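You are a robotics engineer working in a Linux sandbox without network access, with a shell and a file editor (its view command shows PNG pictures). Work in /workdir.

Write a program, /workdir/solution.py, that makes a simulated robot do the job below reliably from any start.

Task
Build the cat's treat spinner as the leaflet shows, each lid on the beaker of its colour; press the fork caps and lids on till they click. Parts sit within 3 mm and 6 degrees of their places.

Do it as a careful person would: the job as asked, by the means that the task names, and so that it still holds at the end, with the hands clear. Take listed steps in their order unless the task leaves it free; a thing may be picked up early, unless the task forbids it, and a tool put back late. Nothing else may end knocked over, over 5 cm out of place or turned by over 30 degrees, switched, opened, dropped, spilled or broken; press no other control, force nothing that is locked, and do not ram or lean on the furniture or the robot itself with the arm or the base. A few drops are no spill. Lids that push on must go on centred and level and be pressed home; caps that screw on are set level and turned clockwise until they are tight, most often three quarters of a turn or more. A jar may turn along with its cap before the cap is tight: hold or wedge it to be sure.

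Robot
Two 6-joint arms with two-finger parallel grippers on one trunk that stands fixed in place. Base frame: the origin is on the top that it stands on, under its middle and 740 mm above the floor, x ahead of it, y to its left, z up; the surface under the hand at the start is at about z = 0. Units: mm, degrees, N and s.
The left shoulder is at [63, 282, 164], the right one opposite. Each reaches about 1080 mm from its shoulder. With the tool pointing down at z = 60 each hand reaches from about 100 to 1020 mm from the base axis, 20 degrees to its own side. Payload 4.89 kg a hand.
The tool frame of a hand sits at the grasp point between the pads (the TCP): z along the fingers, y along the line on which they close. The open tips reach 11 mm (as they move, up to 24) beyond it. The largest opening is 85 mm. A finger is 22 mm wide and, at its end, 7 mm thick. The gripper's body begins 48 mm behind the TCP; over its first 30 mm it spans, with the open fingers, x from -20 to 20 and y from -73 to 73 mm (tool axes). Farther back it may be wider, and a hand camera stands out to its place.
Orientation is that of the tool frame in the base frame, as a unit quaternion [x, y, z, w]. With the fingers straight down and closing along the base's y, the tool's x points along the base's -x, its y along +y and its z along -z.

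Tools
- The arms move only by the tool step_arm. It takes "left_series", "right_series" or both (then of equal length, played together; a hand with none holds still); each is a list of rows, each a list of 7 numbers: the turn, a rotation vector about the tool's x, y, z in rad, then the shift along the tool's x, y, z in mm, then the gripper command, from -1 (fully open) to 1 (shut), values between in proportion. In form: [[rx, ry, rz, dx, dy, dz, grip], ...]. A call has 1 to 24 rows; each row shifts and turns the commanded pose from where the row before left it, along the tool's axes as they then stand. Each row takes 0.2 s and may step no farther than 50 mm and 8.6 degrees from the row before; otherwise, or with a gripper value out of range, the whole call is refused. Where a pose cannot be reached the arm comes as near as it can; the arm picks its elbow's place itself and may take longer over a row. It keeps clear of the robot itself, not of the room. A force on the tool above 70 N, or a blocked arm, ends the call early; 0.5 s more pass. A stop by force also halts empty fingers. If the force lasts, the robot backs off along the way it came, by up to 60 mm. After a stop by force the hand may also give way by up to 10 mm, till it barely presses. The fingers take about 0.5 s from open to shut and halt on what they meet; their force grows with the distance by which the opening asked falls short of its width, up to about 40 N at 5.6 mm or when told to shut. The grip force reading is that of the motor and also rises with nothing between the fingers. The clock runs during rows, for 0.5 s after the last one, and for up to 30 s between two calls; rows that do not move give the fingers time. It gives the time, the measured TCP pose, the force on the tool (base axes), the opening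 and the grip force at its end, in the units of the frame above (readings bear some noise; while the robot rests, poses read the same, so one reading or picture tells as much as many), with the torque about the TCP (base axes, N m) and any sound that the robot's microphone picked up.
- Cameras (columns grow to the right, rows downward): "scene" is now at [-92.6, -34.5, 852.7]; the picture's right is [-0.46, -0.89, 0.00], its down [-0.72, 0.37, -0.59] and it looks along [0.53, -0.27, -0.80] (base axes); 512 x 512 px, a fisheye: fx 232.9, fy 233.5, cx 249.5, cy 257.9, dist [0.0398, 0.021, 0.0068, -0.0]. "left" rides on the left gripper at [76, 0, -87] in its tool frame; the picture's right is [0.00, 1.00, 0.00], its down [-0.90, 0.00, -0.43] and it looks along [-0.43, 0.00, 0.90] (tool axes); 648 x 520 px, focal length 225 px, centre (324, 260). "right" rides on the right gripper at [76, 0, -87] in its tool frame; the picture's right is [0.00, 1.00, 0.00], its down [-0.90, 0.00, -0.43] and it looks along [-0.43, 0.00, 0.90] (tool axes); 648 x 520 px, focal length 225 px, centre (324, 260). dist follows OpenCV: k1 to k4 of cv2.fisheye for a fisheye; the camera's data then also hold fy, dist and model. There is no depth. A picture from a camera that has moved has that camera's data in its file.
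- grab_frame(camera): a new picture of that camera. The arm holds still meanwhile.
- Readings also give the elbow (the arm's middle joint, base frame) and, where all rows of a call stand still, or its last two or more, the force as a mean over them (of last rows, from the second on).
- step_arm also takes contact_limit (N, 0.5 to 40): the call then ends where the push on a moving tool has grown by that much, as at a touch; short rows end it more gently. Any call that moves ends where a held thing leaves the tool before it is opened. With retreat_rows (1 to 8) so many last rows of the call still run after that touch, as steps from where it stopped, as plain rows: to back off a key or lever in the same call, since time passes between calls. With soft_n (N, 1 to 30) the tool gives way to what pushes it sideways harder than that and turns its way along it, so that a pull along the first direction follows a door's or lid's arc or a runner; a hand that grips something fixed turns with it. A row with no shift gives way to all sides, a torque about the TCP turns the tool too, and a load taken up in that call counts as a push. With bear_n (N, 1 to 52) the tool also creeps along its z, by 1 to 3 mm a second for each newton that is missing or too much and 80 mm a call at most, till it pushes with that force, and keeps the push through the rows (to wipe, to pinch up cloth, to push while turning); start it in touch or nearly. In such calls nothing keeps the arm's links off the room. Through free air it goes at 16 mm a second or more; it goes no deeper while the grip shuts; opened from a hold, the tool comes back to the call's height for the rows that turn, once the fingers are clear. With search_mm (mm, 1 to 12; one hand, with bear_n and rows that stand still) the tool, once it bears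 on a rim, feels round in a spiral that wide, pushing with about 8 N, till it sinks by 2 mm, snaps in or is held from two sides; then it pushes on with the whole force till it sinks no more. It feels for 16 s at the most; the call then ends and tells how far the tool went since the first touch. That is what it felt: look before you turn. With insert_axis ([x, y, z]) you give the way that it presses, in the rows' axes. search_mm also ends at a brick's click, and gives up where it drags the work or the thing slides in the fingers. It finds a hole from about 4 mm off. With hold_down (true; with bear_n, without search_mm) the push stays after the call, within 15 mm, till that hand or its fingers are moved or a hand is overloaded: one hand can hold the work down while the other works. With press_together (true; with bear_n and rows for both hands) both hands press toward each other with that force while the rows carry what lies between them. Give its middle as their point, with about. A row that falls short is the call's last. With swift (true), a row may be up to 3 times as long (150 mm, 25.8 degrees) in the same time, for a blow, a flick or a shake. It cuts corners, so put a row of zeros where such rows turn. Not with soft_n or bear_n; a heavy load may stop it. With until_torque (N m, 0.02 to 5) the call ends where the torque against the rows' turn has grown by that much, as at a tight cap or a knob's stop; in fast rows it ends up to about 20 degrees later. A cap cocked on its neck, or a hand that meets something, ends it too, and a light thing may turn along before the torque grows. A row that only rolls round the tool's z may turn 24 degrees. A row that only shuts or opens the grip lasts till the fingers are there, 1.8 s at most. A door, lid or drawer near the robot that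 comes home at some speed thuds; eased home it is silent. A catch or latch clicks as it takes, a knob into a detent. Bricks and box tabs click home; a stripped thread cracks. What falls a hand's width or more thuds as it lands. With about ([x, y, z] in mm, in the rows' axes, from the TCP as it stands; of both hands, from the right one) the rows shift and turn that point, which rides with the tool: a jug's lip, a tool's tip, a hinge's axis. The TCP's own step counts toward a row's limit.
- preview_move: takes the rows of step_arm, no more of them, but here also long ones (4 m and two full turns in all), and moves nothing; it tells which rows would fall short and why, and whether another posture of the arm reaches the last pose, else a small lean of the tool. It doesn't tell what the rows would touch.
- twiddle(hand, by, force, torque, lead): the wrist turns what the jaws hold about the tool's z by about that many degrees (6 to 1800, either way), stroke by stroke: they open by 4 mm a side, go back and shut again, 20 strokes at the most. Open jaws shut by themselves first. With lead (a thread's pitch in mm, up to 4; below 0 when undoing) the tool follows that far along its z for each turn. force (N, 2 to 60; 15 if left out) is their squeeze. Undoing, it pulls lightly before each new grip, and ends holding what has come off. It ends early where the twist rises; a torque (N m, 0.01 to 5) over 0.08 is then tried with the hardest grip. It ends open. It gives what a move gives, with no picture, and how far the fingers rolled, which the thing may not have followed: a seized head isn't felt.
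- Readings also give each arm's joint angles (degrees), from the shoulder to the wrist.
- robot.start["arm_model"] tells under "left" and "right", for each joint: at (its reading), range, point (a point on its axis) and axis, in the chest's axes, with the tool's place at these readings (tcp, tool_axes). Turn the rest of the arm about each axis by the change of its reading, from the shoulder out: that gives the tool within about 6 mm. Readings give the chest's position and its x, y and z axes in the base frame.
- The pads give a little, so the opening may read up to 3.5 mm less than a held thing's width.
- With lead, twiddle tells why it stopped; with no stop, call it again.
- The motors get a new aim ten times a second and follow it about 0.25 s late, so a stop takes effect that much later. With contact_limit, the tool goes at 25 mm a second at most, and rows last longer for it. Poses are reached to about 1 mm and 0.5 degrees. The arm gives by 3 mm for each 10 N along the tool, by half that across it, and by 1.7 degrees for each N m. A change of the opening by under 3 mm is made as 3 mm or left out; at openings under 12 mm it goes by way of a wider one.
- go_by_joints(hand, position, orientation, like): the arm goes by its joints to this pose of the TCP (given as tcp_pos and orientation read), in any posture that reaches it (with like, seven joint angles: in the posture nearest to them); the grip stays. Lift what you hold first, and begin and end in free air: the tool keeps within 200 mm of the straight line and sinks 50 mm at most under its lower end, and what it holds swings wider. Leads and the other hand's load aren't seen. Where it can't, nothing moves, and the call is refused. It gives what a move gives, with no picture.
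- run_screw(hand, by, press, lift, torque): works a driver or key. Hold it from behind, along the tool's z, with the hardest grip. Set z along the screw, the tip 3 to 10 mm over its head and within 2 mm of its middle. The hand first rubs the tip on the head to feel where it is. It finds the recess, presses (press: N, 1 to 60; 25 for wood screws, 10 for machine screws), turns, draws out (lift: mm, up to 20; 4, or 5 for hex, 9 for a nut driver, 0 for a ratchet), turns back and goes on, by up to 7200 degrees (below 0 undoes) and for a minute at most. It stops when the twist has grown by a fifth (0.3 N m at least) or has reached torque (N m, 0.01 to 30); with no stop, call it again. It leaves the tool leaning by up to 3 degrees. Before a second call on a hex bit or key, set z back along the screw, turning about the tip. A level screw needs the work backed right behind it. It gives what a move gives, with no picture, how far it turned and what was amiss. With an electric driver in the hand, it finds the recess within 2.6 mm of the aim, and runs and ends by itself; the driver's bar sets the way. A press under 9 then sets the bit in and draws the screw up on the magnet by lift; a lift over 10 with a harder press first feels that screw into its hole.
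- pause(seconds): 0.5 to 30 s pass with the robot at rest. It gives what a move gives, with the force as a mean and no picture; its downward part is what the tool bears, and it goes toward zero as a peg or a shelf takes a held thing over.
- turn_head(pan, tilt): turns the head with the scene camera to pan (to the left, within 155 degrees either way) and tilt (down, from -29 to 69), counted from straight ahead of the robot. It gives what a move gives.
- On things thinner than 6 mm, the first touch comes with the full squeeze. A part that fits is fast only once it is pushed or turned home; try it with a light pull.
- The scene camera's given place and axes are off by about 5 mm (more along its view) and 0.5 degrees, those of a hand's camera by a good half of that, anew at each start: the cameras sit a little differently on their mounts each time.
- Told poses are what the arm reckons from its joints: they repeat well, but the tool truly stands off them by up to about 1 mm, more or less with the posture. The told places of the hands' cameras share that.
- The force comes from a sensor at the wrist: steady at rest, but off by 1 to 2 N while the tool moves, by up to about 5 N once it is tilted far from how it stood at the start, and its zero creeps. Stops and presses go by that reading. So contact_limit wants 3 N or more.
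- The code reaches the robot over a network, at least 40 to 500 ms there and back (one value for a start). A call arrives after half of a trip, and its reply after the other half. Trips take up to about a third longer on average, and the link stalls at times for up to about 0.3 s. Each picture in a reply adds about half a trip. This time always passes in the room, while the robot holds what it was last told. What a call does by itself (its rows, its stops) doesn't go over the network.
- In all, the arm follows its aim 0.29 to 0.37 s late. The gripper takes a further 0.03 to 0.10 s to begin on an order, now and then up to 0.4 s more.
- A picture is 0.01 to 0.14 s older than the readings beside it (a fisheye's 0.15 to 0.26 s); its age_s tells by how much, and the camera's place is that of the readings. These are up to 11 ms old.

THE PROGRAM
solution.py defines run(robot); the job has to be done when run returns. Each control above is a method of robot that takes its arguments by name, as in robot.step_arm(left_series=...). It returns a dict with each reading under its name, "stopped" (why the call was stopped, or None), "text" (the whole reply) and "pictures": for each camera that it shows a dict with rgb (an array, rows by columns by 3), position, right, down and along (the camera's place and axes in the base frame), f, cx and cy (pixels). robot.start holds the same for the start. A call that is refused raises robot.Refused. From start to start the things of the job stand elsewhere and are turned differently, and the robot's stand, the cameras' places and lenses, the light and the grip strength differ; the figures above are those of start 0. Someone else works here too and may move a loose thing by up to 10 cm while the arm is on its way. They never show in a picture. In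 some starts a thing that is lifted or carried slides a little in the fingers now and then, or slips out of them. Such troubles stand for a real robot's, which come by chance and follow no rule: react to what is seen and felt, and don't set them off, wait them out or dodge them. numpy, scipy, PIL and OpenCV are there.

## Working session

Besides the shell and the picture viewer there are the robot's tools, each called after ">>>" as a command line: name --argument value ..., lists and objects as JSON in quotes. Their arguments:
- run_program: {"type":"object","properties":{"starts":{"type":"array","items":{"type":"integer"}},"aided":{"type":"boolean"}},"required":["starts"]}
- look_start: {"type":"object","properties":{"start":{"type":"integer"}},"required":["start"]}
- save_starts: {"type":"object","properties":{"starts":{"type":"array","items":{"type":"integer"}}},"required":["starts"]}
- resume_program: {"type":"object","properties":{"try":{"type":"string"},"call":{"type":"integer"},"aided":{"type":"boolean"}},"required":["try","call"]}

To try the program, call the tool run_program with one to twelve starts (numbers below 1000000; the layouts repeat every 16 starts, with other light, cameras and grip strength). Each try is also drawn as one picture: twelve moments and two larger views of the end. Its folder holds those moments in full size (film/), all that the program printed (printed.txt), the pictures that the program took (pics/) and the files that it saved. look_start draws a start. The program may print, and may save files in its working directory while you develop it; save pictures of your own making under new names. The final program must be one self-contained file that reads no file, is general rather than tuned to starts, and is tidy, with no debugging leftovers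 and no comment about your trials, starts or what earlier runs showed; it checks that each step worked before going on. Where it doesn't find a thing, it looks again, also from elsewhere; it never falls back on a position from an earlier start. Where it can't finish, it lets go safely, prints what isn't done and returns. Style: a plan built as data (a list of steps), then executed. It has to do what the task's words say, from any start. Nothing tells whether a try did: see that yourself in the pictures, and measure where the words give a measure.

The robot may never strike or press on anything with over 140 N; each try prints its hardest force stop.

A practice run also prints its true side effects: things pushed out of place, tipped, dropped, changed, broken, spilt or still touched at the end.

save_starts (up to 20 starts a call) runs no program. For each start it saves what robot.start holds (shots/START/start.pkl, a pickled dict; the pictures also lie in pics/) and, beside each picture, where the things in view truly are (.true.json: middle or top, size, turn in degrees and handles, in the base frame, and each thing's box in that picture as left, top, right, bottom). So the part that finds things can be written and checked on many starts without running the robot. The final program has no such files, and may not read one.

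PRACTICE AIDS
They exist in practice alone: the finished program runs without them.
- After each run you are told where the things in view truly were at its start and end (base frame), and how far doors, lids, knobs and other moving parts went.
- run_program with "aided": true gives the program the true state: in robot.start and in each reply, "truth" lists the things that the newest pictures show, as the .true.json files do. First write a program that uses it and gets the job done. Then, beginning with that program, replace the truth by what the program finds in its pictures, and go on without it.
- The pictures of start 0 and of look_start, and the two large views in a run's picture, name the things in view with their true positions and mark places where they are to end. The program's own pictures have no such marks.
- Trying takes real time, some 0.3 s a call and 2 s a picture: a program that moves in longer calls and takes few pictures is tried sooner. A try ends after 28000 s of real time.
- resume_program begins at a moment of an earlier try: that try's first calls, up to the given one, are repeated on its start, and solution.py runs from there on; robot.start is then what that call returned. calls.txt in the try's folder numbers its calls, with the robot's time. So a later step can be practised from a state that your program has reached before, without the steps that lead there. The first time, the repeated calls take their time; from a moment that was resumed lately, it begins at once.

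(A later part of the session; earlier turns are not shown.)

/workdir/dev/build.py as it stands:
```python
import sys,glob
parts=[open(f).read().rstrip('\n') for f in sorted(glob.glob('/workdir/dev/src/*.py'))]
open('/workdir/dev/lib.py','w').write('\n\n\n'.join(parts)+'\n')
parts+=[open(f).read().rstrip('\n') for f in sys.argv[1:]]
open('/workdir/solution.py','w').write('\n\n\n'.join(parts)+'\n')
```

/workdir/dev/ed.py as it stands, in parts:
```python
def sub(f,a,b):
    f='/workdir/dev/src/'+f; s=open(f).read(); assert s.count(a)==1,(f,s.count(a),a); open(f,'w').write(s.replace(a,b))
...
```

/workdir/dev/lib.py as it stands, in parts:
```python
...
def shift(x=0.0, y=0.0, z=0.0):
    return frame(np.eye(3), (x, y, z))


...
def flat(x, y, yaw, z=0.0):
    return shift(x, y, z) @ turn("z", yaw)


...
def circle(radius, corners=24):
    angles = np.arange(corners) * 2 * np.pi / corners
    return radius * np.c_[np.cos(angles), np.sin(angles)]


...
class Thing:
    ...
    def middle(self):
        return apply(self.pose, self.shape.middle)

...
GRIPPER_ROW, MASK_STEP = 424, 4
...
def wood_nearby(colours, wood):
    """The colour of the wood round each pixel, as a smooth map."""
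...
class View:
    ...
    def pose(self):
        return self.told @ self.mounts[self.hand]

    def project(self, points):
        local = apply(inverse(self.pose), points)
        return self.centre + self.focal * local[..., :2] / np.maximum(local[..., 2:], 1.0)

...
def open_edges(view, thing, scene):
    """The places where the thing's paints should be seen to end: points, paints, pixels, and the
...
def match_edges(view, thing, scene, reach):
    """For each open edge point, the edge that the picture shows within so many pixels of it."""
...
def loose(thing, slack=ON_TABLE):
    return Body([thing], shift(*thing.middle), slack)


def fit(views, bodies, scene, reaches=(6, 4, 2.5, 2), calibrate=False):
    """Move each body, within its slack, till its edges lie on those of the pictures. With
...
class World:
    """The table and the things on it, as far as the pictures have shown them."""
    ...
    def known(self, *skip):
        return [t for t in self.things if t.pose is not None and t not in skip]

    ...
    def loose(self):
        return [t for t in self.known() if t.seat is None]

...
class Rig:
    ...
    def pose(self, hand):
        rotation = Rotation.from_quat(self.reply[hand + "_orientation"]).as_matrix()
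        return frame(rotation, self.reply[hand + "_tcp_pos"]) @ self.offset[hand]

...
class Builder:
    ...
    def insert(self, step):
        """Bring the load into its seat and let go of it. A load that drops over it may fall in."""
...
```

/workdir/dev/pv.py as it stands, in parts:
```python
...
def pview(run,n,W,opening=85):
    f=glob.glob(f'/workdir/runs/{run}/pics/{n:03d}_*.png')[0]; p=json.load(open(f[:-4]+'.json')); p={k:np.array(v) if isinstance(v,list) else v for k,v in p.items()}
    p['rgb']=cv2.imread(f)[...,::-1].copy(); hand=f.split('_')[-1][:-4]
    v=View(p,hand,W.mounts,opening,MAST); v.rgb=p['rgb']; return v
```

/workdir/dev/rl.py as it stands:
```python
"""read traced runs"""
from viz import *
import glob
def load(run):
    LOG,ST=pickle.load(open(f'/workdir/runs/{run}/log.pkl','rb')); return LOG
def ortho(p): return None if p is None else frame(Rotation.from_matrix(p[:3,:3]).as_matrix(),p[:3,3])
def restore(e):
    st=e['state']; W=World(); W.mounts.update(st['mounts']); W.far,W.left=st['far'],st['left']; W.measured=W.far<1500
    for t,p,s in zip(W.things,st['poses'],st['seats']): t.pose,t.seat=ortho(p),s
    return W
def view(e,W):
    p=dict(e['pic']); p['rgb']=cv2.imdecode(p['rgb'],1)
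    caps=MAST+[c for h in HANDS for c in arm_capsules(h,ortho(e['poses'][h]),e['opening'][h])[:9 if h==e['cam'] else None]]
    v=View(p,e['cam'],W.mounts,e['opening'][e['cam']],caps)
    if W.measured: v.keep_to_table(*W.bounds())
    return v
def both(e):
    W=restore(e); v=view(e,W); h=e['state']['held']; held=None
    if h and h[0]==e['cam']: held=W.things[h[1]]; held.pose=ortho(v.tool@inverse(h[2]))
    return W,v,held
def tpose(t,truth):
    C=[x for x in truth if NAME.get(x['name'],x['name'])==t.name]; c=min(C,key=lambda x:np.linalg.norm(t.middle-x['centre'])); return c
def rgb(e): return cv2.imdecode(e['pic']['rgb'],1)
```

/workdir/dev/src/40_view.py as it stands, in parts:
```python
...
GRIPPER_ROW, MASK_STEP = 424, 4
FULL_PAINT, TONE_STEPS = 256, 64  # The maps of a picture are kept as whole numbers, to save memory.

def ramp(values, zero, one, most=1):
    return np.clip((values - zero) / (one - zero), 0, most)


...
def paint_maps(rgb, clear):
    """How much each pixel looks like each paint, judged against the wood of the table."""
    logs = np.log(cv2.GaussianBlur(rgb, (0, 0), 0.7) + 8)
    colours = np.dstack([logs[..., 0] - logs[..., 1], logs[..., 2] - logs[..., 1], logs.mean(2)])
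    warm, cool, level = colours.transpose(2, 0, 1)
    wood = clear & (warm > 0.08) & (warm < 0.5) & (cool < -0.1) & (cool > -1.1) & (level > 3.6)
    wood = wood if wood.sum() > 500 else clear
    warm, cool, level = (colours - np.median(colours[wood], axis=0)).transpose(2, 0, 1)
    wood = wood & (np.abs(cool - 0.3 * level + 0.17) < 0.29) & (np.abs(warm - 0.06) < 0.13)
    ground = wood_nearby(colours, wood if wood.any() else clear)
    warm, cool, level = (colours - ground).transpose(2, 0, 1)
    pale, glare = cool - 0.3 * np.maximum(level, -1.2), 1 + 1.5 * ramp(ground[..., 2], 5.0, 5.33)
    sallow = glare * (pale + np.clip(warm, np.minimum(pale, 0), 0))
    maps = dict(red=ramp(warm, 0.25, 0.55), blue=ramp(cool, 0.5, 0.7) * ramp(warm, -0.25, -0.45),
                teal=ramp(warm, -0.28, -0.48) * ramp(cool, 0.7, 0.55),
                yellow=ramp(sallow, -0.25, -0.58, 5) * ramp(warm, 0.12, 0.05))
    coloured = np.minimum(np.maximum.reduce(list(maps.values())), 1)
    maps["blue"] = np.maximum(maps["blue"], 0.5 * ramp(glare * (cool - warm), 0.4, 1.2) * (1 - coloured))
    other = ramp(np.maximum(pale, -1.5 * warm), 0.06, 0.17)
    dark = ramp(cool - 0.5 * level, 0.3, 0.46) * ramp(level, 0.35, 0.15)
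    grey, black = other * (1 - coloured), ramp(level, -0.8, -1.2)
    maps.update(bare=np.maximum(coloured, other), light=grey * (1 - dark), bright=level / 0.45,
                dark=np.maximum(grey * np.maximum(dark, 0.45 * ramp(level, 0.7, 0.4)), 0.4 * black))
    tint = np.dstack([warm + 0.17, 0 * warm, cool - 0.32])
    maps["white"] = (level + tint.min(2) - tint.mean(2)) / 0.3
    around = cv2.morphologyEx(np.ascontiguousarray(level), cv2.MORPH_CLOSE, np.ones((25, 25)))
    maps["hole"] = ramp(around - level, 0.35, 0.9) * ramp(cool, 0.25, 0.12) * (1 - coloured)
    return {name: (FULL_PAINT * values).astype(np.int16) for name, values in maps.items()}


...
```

```bash
cd /workdir/dev && cat t_hard.py && echo ------- && cat t_pale2.py && echo ------- && cat t_pale3.py && echo ------ && cat t_surv.py && ls -la /tmp/pale* && cat ed.py && grep -n "class Votes" -A70 src/44_find.py
```

```text
from rl import *
from pv import pview
import os
if not os.path.exists('/tmp/hard.pkl'):
    D=pickle.load(open('/tmp/pale.pkl','rb')); o={}; [o.update(pickle.load(open(f'/tmp/pale_old_{p}.pkl','rb'))) for p in (0,1)]
    keys=sorted((k for k in o if 'lid' in k[2] and o[k][0]<.62),key=lambda k:o[k][0])[:22]
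    pickle.dump([(next(e for r,i,e,_ in D if (r,i)==k[:2]),k) for k in keys],open('/tmp/hard.pkl','wb'))
cases=[]
for e,k in pickle.load(open('/tmp/hard.pkl','rb')):
    W=restore(e); v=view(e,W); v.rgb=rgb(e); cases.append((v,W,next(t for t in W.things if t.name==k[2]),k))
for run,n,name,p in [('042_start178',n,'red lid',(87.5,-200.5)) for n in (410,414,417,421,467)]+[('042_start183',n,'yellow lid',(340,-512)) for n in (470,483,274)]:
    W=World(); t=next(t for t in W.things if t.name==name); t.pose=flat(*p,0); cases.append((pview(run,n,W),W,t,(run,n,name)))
out=[]
for v,W,t,k in cases:
    p=t.pose; fit([v],[loose(t)],W.known(),(9,5,3,2)); m=evidence([v],[t],W.known())
    u=v.project(t.middle[None])[0]; r=int(225*55/np.linalg.norm(t.middle-v.pose[:3,3]))
    g=lambda im:cv2.resize(cv2.getRectSubPix(im,(2*r,2*r),(float(u[0]),float(u[1]))),(160,160),interpolation=cv2.INTER_NEAREST)
    c=g(np.ascontiguousarray(v.rgb[...,::-1])); q=np.dstack([g(np.clip(v.paints[t.colour],0,255).astype(np.uint8))]*3)
    cv2.putText(q,'%.2f/%d %.1f'%(*m,np.linalg.norm((t.pose-p)[:2,3])),(2,14),0,.5,(0,255,0),1); cv2.putText(c,'%s %d'%(k[0][-3:],k[1]),(2,14),0,.5,(0,0,0),1); out.append(np.vstack([c,q]))
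cv2.imwrite('/workdir/view/hard.png',np.vstack([np.hstack(out[i:i+10]) for i in range(0,30,10)]))
-------
from rl import *
D=pickle.load(open('/tmp/pale.pkl','rb')); out={}; rng=np.random.default_rng(0); part=int(sys.argv[2])
for run,i,e,idx in D[part::2]:
    W=restore(e); v=view(e,W)
    for k in idx:
        t=W.things[k]
        if not v.sees(v.project(t.middle[None]))[0]: continue
        p=t.pose; t.pose=shift(1.5,-1.5)@p; fit([v],[loose(t)],W.known(),(9,5,3,2)); m,c=evidence([v],[t],W.known()); err=np.linalg.norm((t.pose-p)[:2,3])
        neg=np.nan; rng=np.random.default_rng(i*20+k)
        for _ in range(8):
            a=rng.random()*6.3; t.pose=shift(70*np.cos(a),70*np.sin(a))@p
            if min(block_distance(t.middle,b) for b in W.blocks(t))>45 and v.sees(v.project(t.middle[None]))[0]:
                v2=v; fit([v],[loose(t)],W.known(),(9,5,3,2)); n=evidence([v],[t],W.known()); neg=n[0] if n[1]>12 else np.nan; break
        t.pose=p
        if c>12: out[run,i,t.name]=(m,c,err,neg)
pickle.dump(out,open(f'/tmp/pale_{sys.argv[1]}_{part}.pkl','wb'))
-------
import pickle,sys,numpy as np
for tag in sys.argv[1:]:
    o={}; [o.update(pickle.load(open(f'/tmp/pale_{tag}_{p}.pkl','rb'))) for p in (0,1)]
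    for n in sorted({k[2] for k in o}):
        a=np.array([v for k,v in o.items() if k[2]==n]); ng=a[:,3][np.isfinite(a[:,3])]
        print(tag,'%-14s'%n,len(a),'ev pct1/5/50',np.percentile(a[:,0],[1,5,50]).round(2),'<.45:',(a[:,0]<.45).sum(),'<.6:',(a[:,0]<.6).sum(),'err 50/95/99',np.percentile(a[:,2],[50,95,99]).round(1),'neg 95/max',np.percentile(ng,[95,100]).round(2),'>.3:',(ng>.3).sum())
------
"""replay the survey of traced runs offline"""
from rl import *
from t_world import err
import resource
for run in sys.argv[1:]:
    L=[e for e in load(run) if e['name']=='survey']; T=list({(x['name'],*x['centre']):x for e in L for x in e['truth'] or []}.values())
    W=World(); t0=time.time(); V=[view(e,W) for e in L[:8]]; W.measure_table(V); W.search(V,passes=[(SURE,False)]); t1=time.time()
    V+=[view(e,W) for e in L[8:14]]; W.calibrate(V); W.search(V); W.calibrate(V)
    print(run,'%.0f+%.0fs'%(t1-t0,time.time()-t1),'MB',resource.getrusage(0).ru_maxrss>>10,' '.join('%s:%s(%.2f)'%(t.name[0]+t.kind[:2],err(t,T),evidence(V,[t],W.known())[0] if t.pose is not None else 0) for t in W.things),flush=True)
-rw-r--r-- 1 agent agent 294190544 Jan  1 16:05 /tmp/pale.pkl
-rw-r--r-- 1 agent agent     44953 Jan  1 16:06 /tmp/pale_old_0.pkl
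-rw-r--r-- 1 agent agent     45029 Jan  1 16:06 /tmp/pale_old_1.pkl
def sub(f,a,b):
    f='/workdir/dev/src/'+f; s=open(f).read(); assert s.count(a)==1,(f,s.count(a),a); open(f,'w').write(s.replace(a,b))
def method(f,name,new):
    """replace a method (4-space def) or function by name"""
    import re
    f='/workdir/dev/src/'+f; s=open(f).read()
    ind='    ' if new.startswith('    ') or not new and ('    def '+name+'(') in s else ''
    m=re.search(r'^'+ind+r'def '+name+r'\(.*?(?=^'+ind+r'(def |@|# ---|class )|^\S|\Z)',s[:],re.S|re.M) if ind else re.search(r'^def '+name+r'\(.*?\n(?=^\S|\Z)',s,re.S|re.M)
    assert m,(f,name)
    tail=m.group(0)[len(m.group(0).rstrip('\n')):]
    open(f,'w').write(s[:m.start()]+(new.rstrip('\n')+tail if new else '')+s[m.end():])
8:class Votes:
9-    """How far the views agree that a paint fills each cell of a grid over part of the table."""
10-
11-    def __init__(self, views, low, high):
12-        self.views, self.low = views, low
13-        self.size = (LAYERS, *(int(count) for count in np.ceil((high - low) / CELL)))
14-
15-    def grids(self, paints, hiding):
16-        """A grid for each paint, from the pixels that none of the hiding things covers."""
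17-        sums = np.zeros((*self.size, len(paints) + 1), np.int16)
18-        for view in self.views:
19-            clear = FULL_PAINT * view.clear_of(hiding).astype(np.int16)
20-            image = np.dstack([np.minimum(view.paints[paint], clear) for paint in paints] + [clear])
21-            for k, layer in enumerate(sums):
22-                plane = np.c_[(0, CELL, 0), (CELL, 0, 0), (*self.low, 3 + LAYER * k)]
23-                layer += cv2.warpPerspective(image, view.homography(plane), self.size[:0:-1],
24-                                             flags=cv2.INTER_NEAREST | cv2.WARP_INVERSE_MAP)
25-        counts = sums[..., -1] / np.float32(FULL_PAINT)
26-        trust = np.minimum(counts / min(len(self.views), 3), 1)
27-        return {paint: trust * ramp(sums[..., k] / np.maximum(FULL_PAINT * counts, 1), *AGREEMENT)
28-                for k, paint in enumerate(paints)}
29-
30-    def guesses(self, grids, probes, poses):
31-        """The places where a thing may stand in one of these poses, the best first."""
32-        pad = int(max(np.abs(apply(np.array(poses), p)[..., :2]).max() for _, p, _ in probes) / CELL) + 2
33-        grids = {paint: np.pad(grid, ((0, 0), (pad, pad), (pad, pad))) for paint, grid in grids.items()}
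34-        _, rows, columns = self.size
35-        best, which = np.zeros((rows, columns), np.float32), np.zeros((rows, columns), int)
36-        for index, pose in enumerate(poses):
37-            score = np.zeros_like(best)
38-            for paint, points, weight in probes:
39-                cells = np.round((apply(pose, points) - (0, 0, 3)) / (CELL, CELL, LAYER)).astype(int)
40-                cells = cells[cells[:, 2] < LAYERS] + (pad, pad, 0)
41-                total = np.zeros_like(best)
42-                for (i, j, k), count in zip(*np.unique(np.maximum(cells, 0), axis=0, return_counts=True)):
43-                    total += grids[paint][k, i:i + rows, j:j + columns] * np.float32(count)
44-                score += total * np.float32(weight / max(len(cells), 1))
45-            which[score > best] = index
46-            best = np.maximum(best, score)
47-        best += 0.01 * cv2.GaussianBlur(best, (0, 0), 2)  # A level top then has only one peak.
48-        peaks = np.argwhere((best == cv2.dilate(best, np.ones((9, 9)))) & (best > 0.1))
49-        return [Guess(best[peak], shift(*(self.low + CELL * np.array(peak))) @ poses[which[peak]])
50-                for peak in sorted(map(tuple, peaks), key=lambda peak: -best[peak])]
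```

```bash
cd /workdir/dev && cat > /tmp/e1.py <<'EOF'
import sys; sys.path.insert(0,'/workdir/dev')
from ed import *
sub('40_view.py','''    maps["blue"] = np.maximum(maps["blue"], 0.5 * ramp(glare * (cool - warm), 0.4, 1.2) * (1 - coloured))
''','''    hue, burnt = 0.85 * warm + 0.5 * cool, ramp(logs[..., 0], 5.53, 5.56)
    washed_out = dict(blue=ramp(glare * (cool - warm), 0.4, 1.2) * (1 - coloured),
                      red=ramp(hue, 0.03, 0.1) * ramp(warm, -0.12, -0.04),
                      yellow=ramp(hue, -0.025, -0.08) * ramp(warm, -0.2, -0.1) * (1 - burnt))
    maps.update({name: np.maximum(maps[name], 0.5 * values) for name, values in washed_out.items()})
''')
EOF
python3 /tmp/e1.py && cd /workdir && python3 dev/build.py && cd dev && timeout 300 python3 t_hard.py && (OMP_NUM_THREADS=1 timeout 500 python3 t_pale2.py h1 0 & OMP_NUM_THREADS=1 timeout 500 python3 t_pale2.py h1 1; wait) && python3 t_pale3.py old h1
```

```text
old blue beaker    171 ev pct1/5/50 [0.62 0.66 0.8 ] <.45: 0 <.6: 1 err 50/95/99 [0.  2.1 3.2] neg 95/max [0.15 0.18] >.3: 0
old blue lid       245 ev pct1/5/50 [0.52 0.69 0.9 ] <.45: 1 <.6: 6 err 50/95/99 [0.5 2.5 3.4] neg 95/max [0.   0.15] >.3: 0
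old red beaker     122 ev pct1/5/50 [0.66 0.73 0.83] <.45: 0 <.6: 0 err 50/95/99 [0.  1.3 2.5] neg 95/max [0.15 0.23] >.3: 0
old red lid        152 ev pct1/5/50 [0.69 0.77 0.93] <.45: 0 <.6: 1 err 50/95/99 [0.2 1.6 2.4] neg 95/max [0. 0.] >.3: 0
old yellow beaker  135 ev pct1/5/50 [0.66 0.68 0.78] <.45: 0 <.6: 0 err 50/95/99 [0.  1.2 1.6] neg 95/max [0.17 0.26] >.3: 0
old yellow lid     242 ev pct1/5/50 [0.38 0.52 0.91] <.45: 6 <.6: 18 err 50/95/99 [0.4 3.5 4.7] neg 95/max [0.08 0.28] >.3: 0
h1 blue beaker    171 ev pct1/5/50 [0.62 0.66 0.8 ] <.45: 0 <.6: 1 err 50/95/99 [0.  2.1 3.2] neg 95/max [0.15 0.18] >.3: 0
h1 blue lid       245 ev pct1/5/50 [0.52 0.69 0.9 ] <.45: 1 <.6: 6 err 50/95/99 [0.5 2.5 3.4] neg 95/max [0.   0.15] >.3: 0
h1 red beaker     122 ev pct1/5/50 [0.67 0.72 0.83] <.45: 0 <.6: 0 err 50/95/99 [0.1 1.3 2.5] neg 95/max [0.15 0.21] >.3: 0
h1 red lid        152 ev pct1/5/50 [0.61 0.79 0.93] <.45: 1 <.6: 2 err 50/95/99 [0.2 1.6 2.4] neg 95/max [0. 0.] >.3: 0
h1 yellow beaker  135 ev pct1/5/50 [0.68 0.71 0.79] <.45: 0 <.6: 0 err 50/95/99 [0.  1.2 1.6] neg 95/max [0.18 0.27] >.3: 0
h1 yellow lid     242 ev pct1/5/50 [0.41 0.58 0.9 ] <.45: 3 <.6: 19 err 50/95/99 [0.5 3.5 4.5] neg 95/max [0.1  0.23] >.3: 0
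```

View /workdir/view/hard.png

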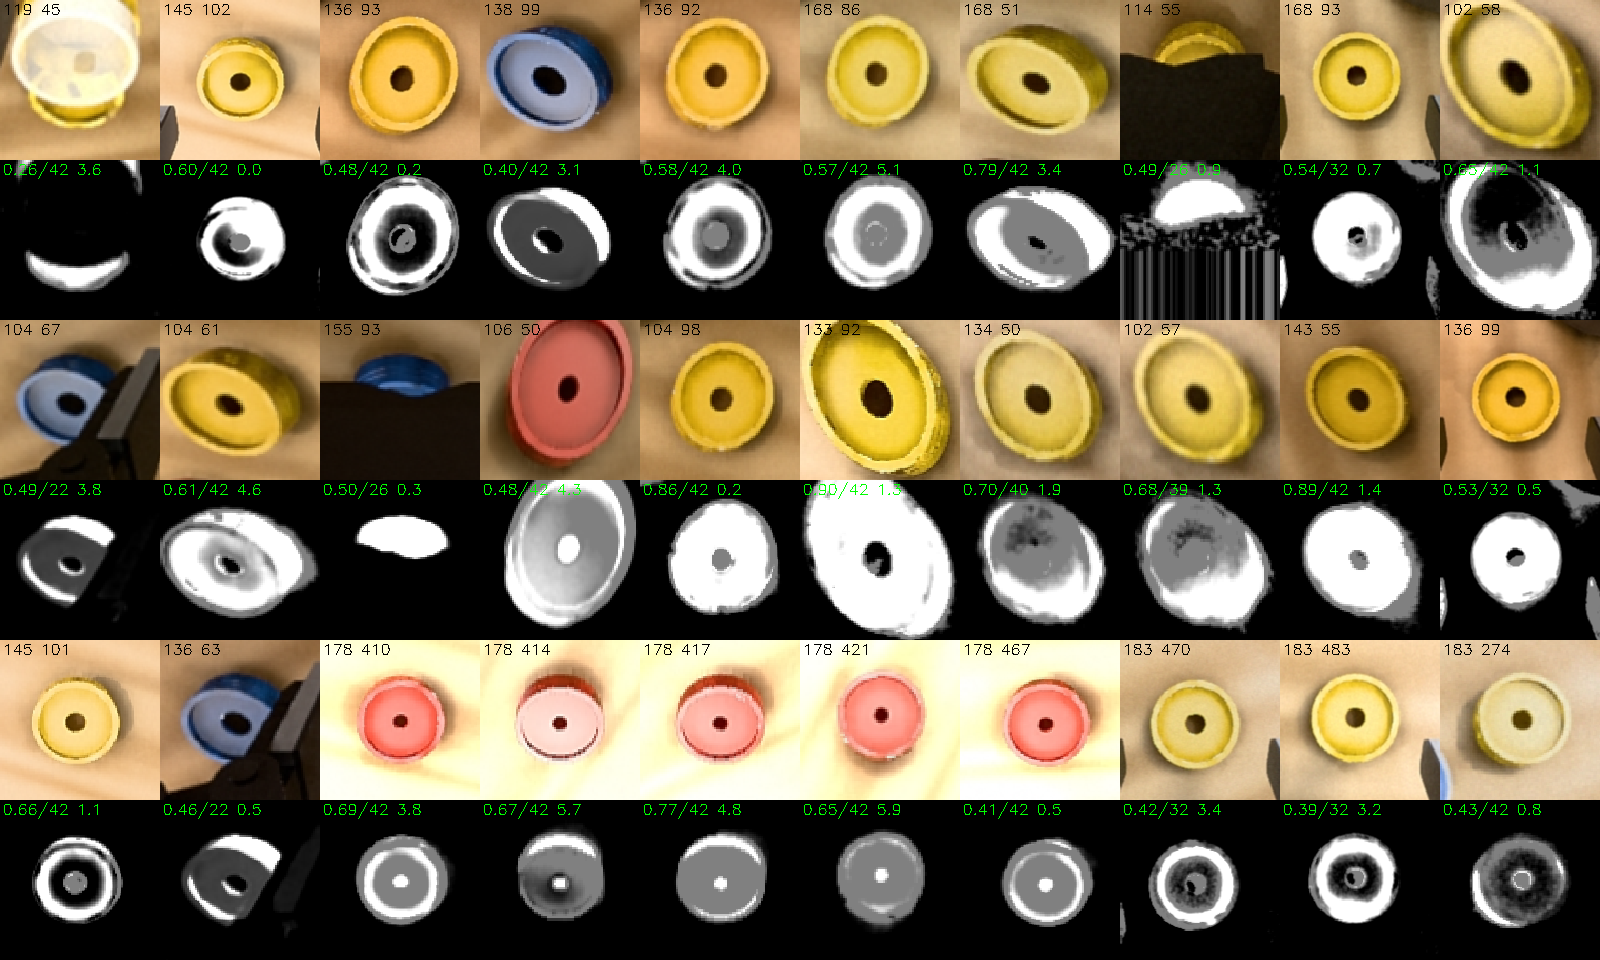

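```bash
cd /workdir/dev && cat src/42_fit.py; cat pv.py
```

```text
# ---------------------------------------------------------------- fitting shapes to pictures

Match = namedtuple("Match", "points slopes misses weights")
Body = namedtuple("Body", "things pivot slack")
ON_TABLE, ANYHOW = np.array([20, 20, 0, 0, 0, 20.0]), np.array([20, 20, 20, 20, 20, 20.0])
MOUNT_SLACK = np.array([4, 4, 4, 0.5, 0.5, 0.5])
SEARCH_STEP, EDGE_SPAN, WIDE_SPAN = 0.5, 3, 7


def open_edges(view, thing, scene):
    """The places where the thing's paints should be seen to end: points, paints, pixels, and the
    direction in the picture from outside the paint to inside."""
    edges, eye = thing.shape.edges, view.pose[:3, 3]
    facing = dot(edges[:, 2:4], apply(inverse(thing.pose), eye) - edges[:, :1]) > 0
    border = facing[:, 0] != facing[:, 1]
    edges, paints = edges[border], thing.shape.edge_paints[border]
    inward = np.where(facing[border, :1], edges[:, 4], edges[:, 5]) @ thing.pose[:3, :3].T
    points = apply(thing.pose, edges[:, 0])
    across = unit(np.cross(edges[:, 1] @ thing.pose[:3, :3].T, points - eye))
    across *= np.sign(dot(across, inward))[:, None]
    pixels = view.project(points)
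    tangents = view.project(points + 0.1 * edges[:, 1] @ thing.pose[:3, :3].T) - pixels
    normals = unit(tangents[:, ::-1] * (-1, 1))
    normals *= np.sign(dot(normals, view.project(points + 0.1 * across) - pixels))[:, None]
    if not len(points):
        return points, paints, pixels, normals
    seen = view.sees(pixels + 2 * normals) & view.sees(pixels - 2 * normals)
    gap = 1.5 * np.linalg.norm(points - eye, axis=1, keepdims=True) / view.focal
    for other in scene:
        seen[seen] = ~spoils(other, thing, eye, points[seen], (gap * across)[seen], paints[seen])
    return points[seen], paints[seen], pixels[seen], normals[seen]


def spoils(other, thing, eye, points, inward, paints):
    """Which of a thing's edge points the other thing hides, or backs with a like paint."""
    spoilt = np.zeros(len(points), bool)
    near = np.linalg.norm(np.cross(unit(points - eye), other.middle - eye), axis=1) < other.shape.radius + 4
    if not near.any() or other is thing and other.kind == "base":
        return spoilt
    local, paints = inverse(other.pose), paints[near, None]
    start = apply(local, eye)
    outer, inner = (other.shape.hits(start, apply(local, points[near] + side * inward[near]) - start)
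                    for side in (-1, 0 if other is thing else 1))
    solid = other.shape.paints[None]
    alike = ((solid == paints) | (paints == "bare") | (paints == "bright")
             | (paints == "light") & (solid == "bare")) & (solid != "bright") & (solid != "white")
    nearest = inner if other is thing else np.minimum(outer, inner)
    hidden = nearest < 1 - 2 / np.linalg.norm(points[near] - eye, axis=1, keepdims=True)
    spoilt[near] = (hidden | alike & np.isfinite(outer)).any(1)
    return spoilt


def match_edges(view, thing, scene, reach):
    """For each open edge point, the edge that the picture shows within so many pixels of it."""
    points, paints, pixels, normals = open_edges(view, thing, scene)
    if not len(points):
        return Match(points, points, np.zeros(0), np.zeros(0))
    count = int(reach / SEARCH_STEP) + 1
    offsets = SEARCH_STEP * np.arange(-count - WIDE_SPAN, count + WIDE_SPAN + 1)
    lines = pixels[:, None] + offsets[:, None] * normals[:, None]
    paint = np.zeros(lines.shape[:2], np.float32)
    for name in set(paints):
        paint[paints == name] = view.paint(name, lines[paints == name])
    far_out, out, within, far_within = (paint[:, WIDE_SPAN + k:][:, :2 * count + 1]
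                                        for k in (-WIDE_SPAN, -EDGE_SPAN, EDGE_SPAN, WIDE_SPAN))
    wide_rise = np.maximum(within, far_within) - np.minimum(out, far_out)
    rise = np.clip(np.maximum(within - out, wide_rise / 2), 0, 1)
    colours = view.tone(lines)[:, WIDE_SPAN - 1:1 - WIDE_SPAN]
    change = np.linalg.norm(colours[:, 2:] - colours[:, :-2], axis=2)
    offsets = offsets[WIDE_SPAN:-WIDE_SPAN]
    peaks = (change[:, 1:-1] >= change[:, :-2]) & (change[:, 1:-1] >= change[:, 2:])
    merit = peaks * (rise * np.sqrt(change) / (1 + 0.5 * (offsets / reach) ** 2))[:, 1:-1]
    rows, best = np.arange(len(points)), merit.argmax(1) + 1
    before, peak, after = (change[rows, best + k] for k in (-1, 0, 1))
    fraction = np.clip(0.5 * (before - after) / np.minimum(before - 2 * peak + after, -1e-6), -1, 1)
    weights = (merit.max(1) > 0) * ramp(rise[rows, best], 0.12, 0.5)
    local = apply(inverse(view.pose), points)
    slopes = np.c_[normals, -dot(normals, local[:, :2]) / local[:, 2]] * view.focal / local[:, 2:]
    return Match(points, slopes @ view.pose[:3, :3].T, offsets[best] + SEARCH_STEP * fraction, weights)


def leverage(match, pivot):
    """How many pixels each matched point moves for a twist about the pivot."""
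    turning = np.radians(np.cross(match.points - pivot[:3, 3], match.slopes))
    return np.c_[match.slopes @ pivot[:3, :3], turning @ pivot[:3, :3]]


def loose(thing, slack=ON_TABLE):
    return Body([thing], shift(*thing.middle), slack)


def fit(views, bodies, scene, reaches=(6, 4, 2.5, 2), calibrate=False):
    """Move each body, within its slack, till its edges lie on those of the pictures. With
    calibrate, the cameras' mounts are corrected too. Returns how far each unknown is in doubt."""
    hands = sorted({view.hand for view in views}) if calibrate else []
    slack = np.concatenate([body.slack for body in bodies] + [MOUNT_SLACK] * len(hands))
    moved, stiffness = np.zeros(len(slack)), np.diag(1 / np.maximum(slack, 1e-4) ** 2)
    for reach in reaches:
        tables, misses, weights = [], [], []
        for view, (b, body) in itertools.product(views, enumerate(bodies)):
            for thing in body.things:
                match = match_edges(view, thing, scene, reach)
                table = np.zeros((len(match.points), len(slack) // 6, 6))
                table[:, b] = leverage(match, body.pivot)
                if calibrate:
                    table[:, len(bodies) + hands.index(view.hand)] = -leverage(match, view.pose)
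                tables.append(table.reshape(-1, len(slack)))
                misses.append(match.misses)
                weights.append(match.weights)
        table, misses, weights = np.vstack(tables), np.concatenate(misses), np.concatenate(weights)
        change = np.zeros(len(slack))
        for scale in np.geomspace(reach / 2, reach / 5, 5):
            trusted = table.T * weights / (1 + ((misses - table @ change) / scale) ** 2)
            normal = trusted @ table + stiffness
            change = np.linalg.solve(normal, trusted @ misses - stiffness @ moved)
        moved += change
        steps = [twist(step) for step in change.reshape(-1, 6)]
        for body, step in zip(bodies, steps):
            for thing in body.things:
                thing.pose = body.pivot @ step @ inverse(body.pivot) @ thing.pose
        for hand, step in zip(hands, steps[len(bodies):]):
            views[0].mounts[hand] = views[0].mounts[hand] @ step
    return np.sqrt(np.diag(np.linalg.inv(normal))).reshape(-1, 6)


def evidence(views, things, scene):
    """The share of the things' open edges that the pictures bear out, and how many are open."""
    matches = [match_edges(view, thing, scene, 2.5) for view in views for thing in things]
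    borne = np.concatenate([m.weights * ramp(np.abs(m.misses), 2.2, 1.0) for m in matches])
    return borne.sum() / (len(borne) + 2), len(borne)


def mark_contrast(views, thing, pose):
    """How strongly the pictures show the thing's marks where they would be in this pose."""
    normals, points = thing.shape.marks[:, 0] @ pose[:3, :3].T, apply(pose, thing.shape.marks[:, 1:])
    total, count = 0.0, 1e-3
    for view in views:
        sight, pixels = view.pose[:3, 3] - points[:, 0], view.project(points)
        weights = np.maximum(dot(unit(sight), normals) - 0.3, 0) * view.sees(pixels).all(1)
        weights *= (200 / np.linalg.norm(sight, axis=1)) ** 2
        tones = np.log(view.tone(pixels) + 8)
        total, count = total + np.abs(weights @ (tones[:, 0] - tones[:, 1])).max(), count + weights.sum()
    return total / (count + 0.3)
"""views from a plain run's pictures"""
from viz import *
import json,glob
def pview(run,n,W,opening=85):
    f=glob.glob(f'/workdir/runs/{run}/pics/{n:03d}_*.png')[0]; p=json.load(open(f[:-4]+'.json')); p={k:np.array(v) if isinstance(v,list) else v for k,v in p.items()}
    p['rgb']=cv2.imread(f)[...,::-1].copy(); hand=f.split('_')[-1][:-4]
    v=View(p,hand,W.mounts,opening,MAST); v.rgb=p['rgb']; return v
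```

```bash
cd /workdir/dev && cat > /tmp/h2.py <<'EOF'
import sys; sys.path.insert(0,'/workdir/dev')
from rl import *
from pv import pview
cases=[]
for e,k in pickle.load(open('/tmp/hard.pkl','rb')):
    if k[2]!='yellow lid' or (k[0][-3:],k[1]) not in [('145',102),('136',93),('102',58),('145',101),('168',93)]: continue
    W=restore(e); v=view(e,W); v.rgb=rgb(e); cases.append((v,W,next(t for t in W.things if t.name==k[2]),k))
for run,n,name,p in [('042_start178',n,'red lid',(87.5,-200.5)) for n in (467,)]+[('042_start183',n,'yellow lid',(340,-512)) for n in (470,483,274)]:
    W=World(); t=next(t for t in W.things if t.name==name); t.pose=flat(*p,0); cases.append((pview(run,n,W),W,t,(run,n,name)))
out=[]
for v,W,t,k in cases:
    im=v.rgb[:GRIPPER_ROW].astype(np.float32); clear=v.clear>0
    logs = np.log(cv2.GaussianBlur(im, (0, 0), 0.7) + 8)
    colours = np.dstack([logs[..., 0] - logs[..., 1], logs[..., 2] - logs[..., 1], logs.mean(2)])
    warm, cool, level = colours.transpose(2, 0, 1)
    wood = clear & (warm > 0.08) & (warm < 0.5) & (cool < -0.1) & (cool > -1.1) & (level > 3.6)
    warm, cool, level = (colours - np.median(colours[wood], axis=0)).transpose(2, 0, 1)
    h0=.85*warm+.5*cool
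    wood = wood & (np.abs(cool - 0.3 * level + 0.17) < 0.29) & (np.abs(warm - 0.06) < 0.13)
    ground = wood_nearby(colours, wood)
    warm, cool, level = (colours - ground).transpose(2, 0, 1)
    h1=.85*warm+.5*cool
    u=v.project(t.middle[None])[0]; r=int(225*60/np.linalg.norm(t.middle-v.pose[:3,3]))
    g=lambda im:cv2.resize(cv2.getRectSubPix(im,(2*r,2*r),(float(u[0]),float(u[1]))),(170,170),interpolation=cv2.INTER_NEAREST)
    G=lambda a:np.dstack([g(np.clip(a,0,255).astype(np.uint8))]*3)
    c=g(np.ascontiguousarray(v.rgb[...,::-1]))
    p=t.pose; fit([v],[loose(t)],W.known(),(9,5,3,2))
    pts,_,px,nm=open_edges(v,t,W.known()); m=match_edges(v,t,W.known(),2.5)
    c2=c.copy()
    for q,n_,w,ms in zip(px,nm,m.weights,m.misses):
        a=((q-u+r)*170/(2*r)).round().astype(int); cv2.circle(c2,tuple(int(x) for x in a),1,(255,0,0) if abs(ms)<1.6 and w>.5 else (0,0,255) if w>.5 else (0,0,0),-1)
    out.append(np.vstack([c2,G(wood*255),G(128+h0*1000),G(128+h1*1000),G((im[...,0]-235)*12)]))
cv2.imwrite('/workdir/view/hue2.png',np.hstack(out))
EOF
timeout 200 python3 /tmp/h2.py
```

```text
(no output)
```

View /workdir/view/hue2.png

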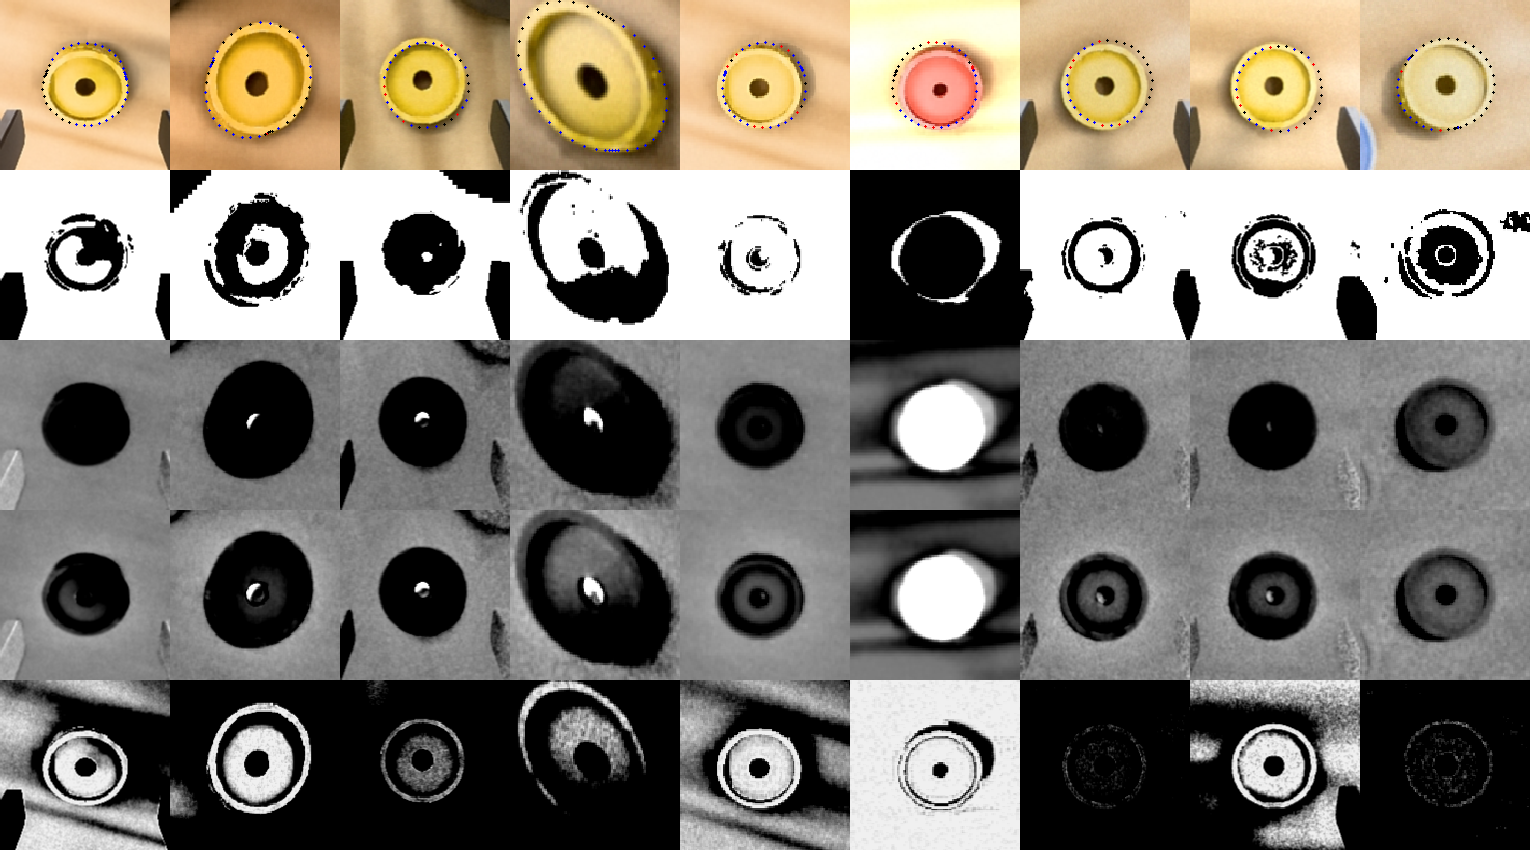

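```bash
cd /workdir/dev && cat > /tmp/e2.py <<'EOF'
import sys; sys.path.insert(0,'/workdir/dev')
from ed import *
sub('40_view.py','''    hue, burnt = 0.85 * warm + 0.5 * cool, ramp(logs[..., 0], 5.53, 5.56)
''','')
sub('40_view.py','''    wood = wood & (np.abs(cool - 0.3''','''    hue, burnt = 0.85 * warm + 0.5 * cool, ramp(logs[..., 1], 5.47, 5.52)
    wood = wood & (np.abs(cool - 0.3''')
sub('40_view.py','''    maps.update({name: np.maximum(maps[name], 0.5 * values) for name, values in washed_out.items()})
''','''    maps.update({name: np.maximum(maps[name], WASH[name] * values) for name, values in washed_out.items()})
''')
sub('40_view.py','''FULL_PAINT, TONE''','''import os
WASH = dict(blue=0.5, red=float(os.environ.get("WR", .5)), yellow=float(os.environ.get("WY", .5)))
FULL_PAINT, TONE''')
EOF
python3 /tmp/e2.py && cd /workdir && python3 dev/build.py && cd dev && for w in 0.5 1.0; do export WR=$w WY=$w; (OMP_NUM_THREADS=1 timeout 250 python3 t_pale2.py g$w 0 & OMP_NUM_THREADS=1 timeout 250 python3 t_pale2.py g$w 1; wait); done;  timeout 300 python3 t_hard.py; python3 t_pale3.py g0.5 g1.0 | grep -v blue
```

```text
g0.5 red beaker     122 ev pct1/5/50 [0.67 0.73 0.83] <.45: 0 <.6: 0 err 50/95/99 [0.1 1.3 2.5] neg 95/max [0.16 0.22] >.3: 0
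g0.5 red lid        152 ev pct1/5/50 [0.53 0.74 0.93] <.45: 1 <.6: 4 err 50/95/99 [0.2 1.7 3.3] neg 95/max [0. 0.] >.3: 0
g0.5 yellow beaker  135 ev pct1/5/50 [0.65 0.69 0.78] <.45: 0 <.6: 0 err 50/95/99 [0.  1.2 1.6] neg 95/max [0.19 0.26] >.3: 0
g0.5 yellow lid     242 ev pct1/5/50 [0.42 0.55 0.9 ] <.45: 6 <.6: 18 err 50/95/99 [0.4 3.5 4.9] neg 95/max [0.1  0.22] >.3: 0
g1.0 red beaker     122 ev pct1/5/50 [0.57 0.62 0.77] <.45: 0 <.6: 4 err 50/95/99 [0.1 1.4 2.6] neg 95/max [0.16 0.23] >.3: 0
g1.0 red lid        152 ev pct1/5/50 [0.62 0.81 0.93] <.45: 0 <.6: 0 err 50/95/99 [0.2 1.4 2.3] neg 95/max [0.   0.03] >.3: 0
g1.0 yellow beaker  135 ev pct1/5/50 [0.66 0.7  0.79] <.45: 0 <.6: 0 err 50/95/99 [0.1 1.2 1.6] neg 95/max [0.21 0.3 ] >.3: 1
g1.0 yellow lid     242 ev pct1/5/50 [0.49 0.58 0.87] <.45: 2 <.6: 16 err 50/95/99 [0.6 4.4 5.8] neg 95/max [0.13 0.34] >.3: 1
```

View /workdir/view/hard.png

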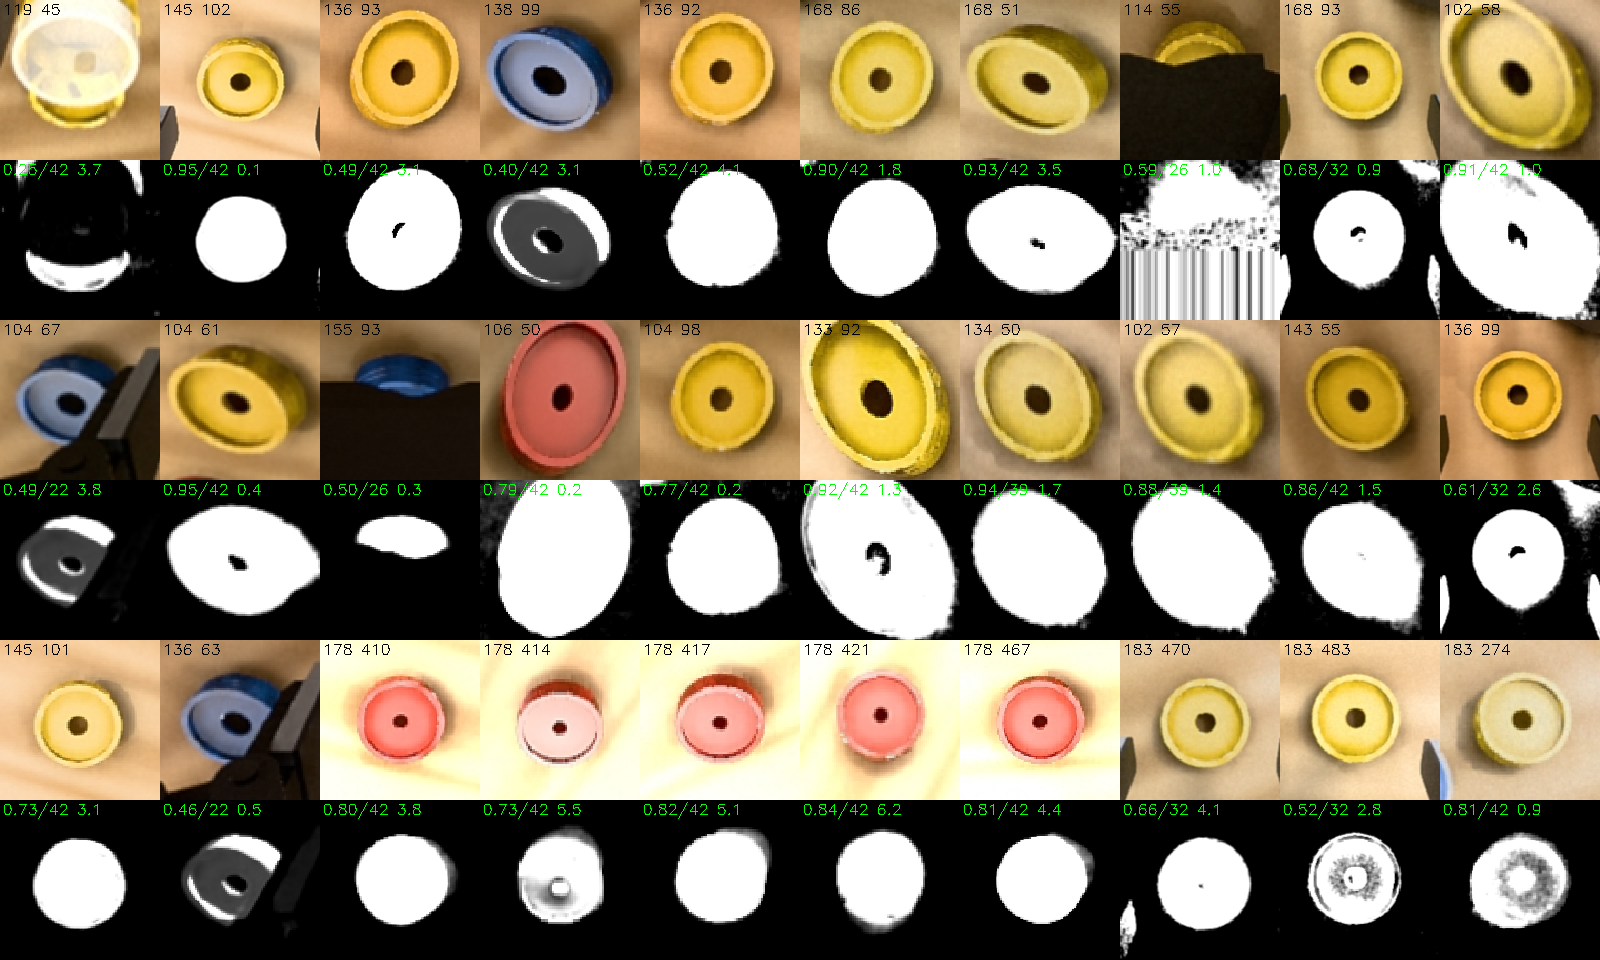

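```bash
cd /workdir/dev && cp src/42_fit.py /tmp/42_fit.bak && cat > /tmp/e3.py <<'EOF'
import sys; sys.path.insert(0,'/workdir/dev')
from ed import *
sub('42_fit.py','''    merit = peaks * (rise * np.sqrt(change) / (1 + 0.5 * (offsets / reach) ** 2))[:, 1:-1]
''','''    doubt = (1 + 0.5 * (offsets / reach) ** 2) * (1 + float(os.environ.get("DO", 1)) * np.clip(out, 0, 1) * (paints == "yellow")[:, None])
    merit = peaks * (rise * np.sqrt(change) / doubt)[:, 1:-1]
''')
EOF
python3 /tmp/e3.py && cd /workdir && python3 dev/build.py && cd dev && for c in "0.75 0.75 1" "0.75 1.0 1" "0.65 0.75 3"; do set -- $c; export WR=$1 WY=$2 DO=$3; t=k$1_$2_$3; (OMP_NUM_THREADS=1 timeout 180 python3 t_pale2.py $t 0 & OMP_NUM_THREADS=1 timeout 180 python3 t_pale2.py $t 1; wait); python3 t_pale3.py $t | grep -v blue; done
```

```text
k0.75_0.75_1 red beaker     122 ev pct1/5/50 [0.6  0.67 0.79] <.45: 0 <.6: 2 err 50/95/99 [0.1 1.4 2.5] neg 95/max [0.15 0.22] >.3: 0
k0.75_0.75_1 red lid        152 ev pct1/5/50 [0.62 0.79 0.92] <.45: 0 <.6: 1 err 50/95/99 [0.2 1.5 2.3] neg 95/max [0.   0.01] >.3: 0
k0.75_0.75_1 yellow beaker  135 ev pct1/5/50 [0.66 0.7  0.79] <.45: 0 <.6: 0 err 50/95/99 [0.1 1.2 1.6] neg 95/max [0.2  0.28] >.3: 0
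k0.75_0.75_1 yellow lid     243 ev pct1/5/50 [0.48 0.59 0.89] <.45: 2 <.6: 13 err 50/95/99 [0.5 3.8 4.8] neg 95/max [0.11 0.35] >.3: 1
k0.75_1.0_1 red beaker     122 ev pct1/5/50 [0.6  0.67 0.79] <.45: 0 <.6: 2 err 50/95/99 [0.1 1.4 2.5] neg 95/max [0.15 0.22] >.3: 0
k0.75_1.0_1 red lid        152 ev pct1/5/50 [0.62 0.79 0.92] <.45: 0 <.6: 1 err 50/95/99 [0.2 1.5 2.3] neg 95/max [0.   0.01] >.3: 0
k0.75_1.0_1 yellow beaker  135 ev pct1/5/50 [0.66 0.7  0.79] <.45: 0 <.6: 0 err 50/95/99 [0.1 1.2 1.6] neg 95/max [0.2 0.3] >.3: 1
k0.75_1.0_1 yellow lid     243 ev pct1/5/50 [0.46 0.59 0.87] <.45: 3 <.6: 16 err 50/95/99 [0.7 4.7 6.3] neg 95/max [0.13 0.3 ] >.3: 0
k0.65_0.75_3 red beaker     122 ev pct1/5/50 [0.62 0.69 0.8 ] <.45: 0 <.6: 1 err 50/95/99 [0.1 1.4 2.5] neg 95/max [0.14 0.22] >.3: 0
k0.65_0.75_3 red lid        152 ev pct1/5/50 [0.6  0.77 0.92] <.45: 0 <.6: 2 err 50/95/99 [0.2 1.5 2.3] neg 95/max [0.   0.01] >.3: 0
k0.65_0.75_3 yellow beaker  135 ev pct1/5/50 [0.67 0.7  0.79] <.45: 0 <.6: 0 err 50/95/99 [0.1 1.2 1.6] neg 95/max [0.2  0.29] >.3: 0
k0.65_0.75_3 yellow lid     243 ev pct1/5/50 [0.48 0.6  0.87] <.45: 1 <.6: 13 err 50/95/99 [0.6 4.4 5.2] neg 95/max [0.11 0.38] >.3: 1
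```

```bash
cd /workdir/dev && cp /tmp/42_fit.bak src/42_fit.py && cd /workdir && python3 dev/build.py && cd dev && cat > /tmp/h3.py <<'EOF'
import sys; sys.path.insert(0,'/workdir/dev')
from rl import *
D=pickle.load(open('/tmp/pale.pkl','rb')); o={}; [o.update(pickle.load(open(f'/tmp/pale_g1.0_{p}.pkl','rb'))) for p in (0,1)]
keys=sorted((k for k in o if k[2]=='yellow lid'),key=lambda k:-o[k][2])[:21]
out=[]
for k in keys:
    e=next(e for r,i,e,_ in D if (r,i)==k[:2]); W=restore(e); v=view(e,W); im=rgb(e); t=next(t for t in W.things if t.name==k[2])
    u=v.project(t.middle[None])[0]; r=int(225*50/np.linalg.norm(t.middle-v.pose[:3,3]))
    c=cv2.resize(cv2.getRectSubPix(np.ascontiguousarray(im[...,::-1]),(2*r,2*r),(float(u[0]),float(u[1]))),(220,220),interpolation=cv2.INTER_CUBIC)
    p=t.pose
    for col in ((0,160,0),(255,0,0)):
        _,_,px,_=open_edges(v,t,W.known())
        for q in px: cv2.circle(c,tuple(int(x) for x in ((q-u+r)*220/(2*r)).round()),1,col,-1)
        t.pose=shift(1.5,-1.5)@p; fit([v],[loose(t)],W.known(),(9,5,3,2))
    cv2.putText(c,'%s %d %.1f'%(k[0][-3:],k[1],np.linalg.norm((t.pose-p)[:2,3])),(2,14),0,.5,(0,0,0),1); out.append(c)
cv2.imwrite('/workdir/view/hue2.png',np.vstack([np.hstack(out[i:i+7]) for i in (0,7,14)]))
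EOF
WR=1 WY=1 timeout 200 python3 /tmp/h3.py
```

```text
(no output)
```

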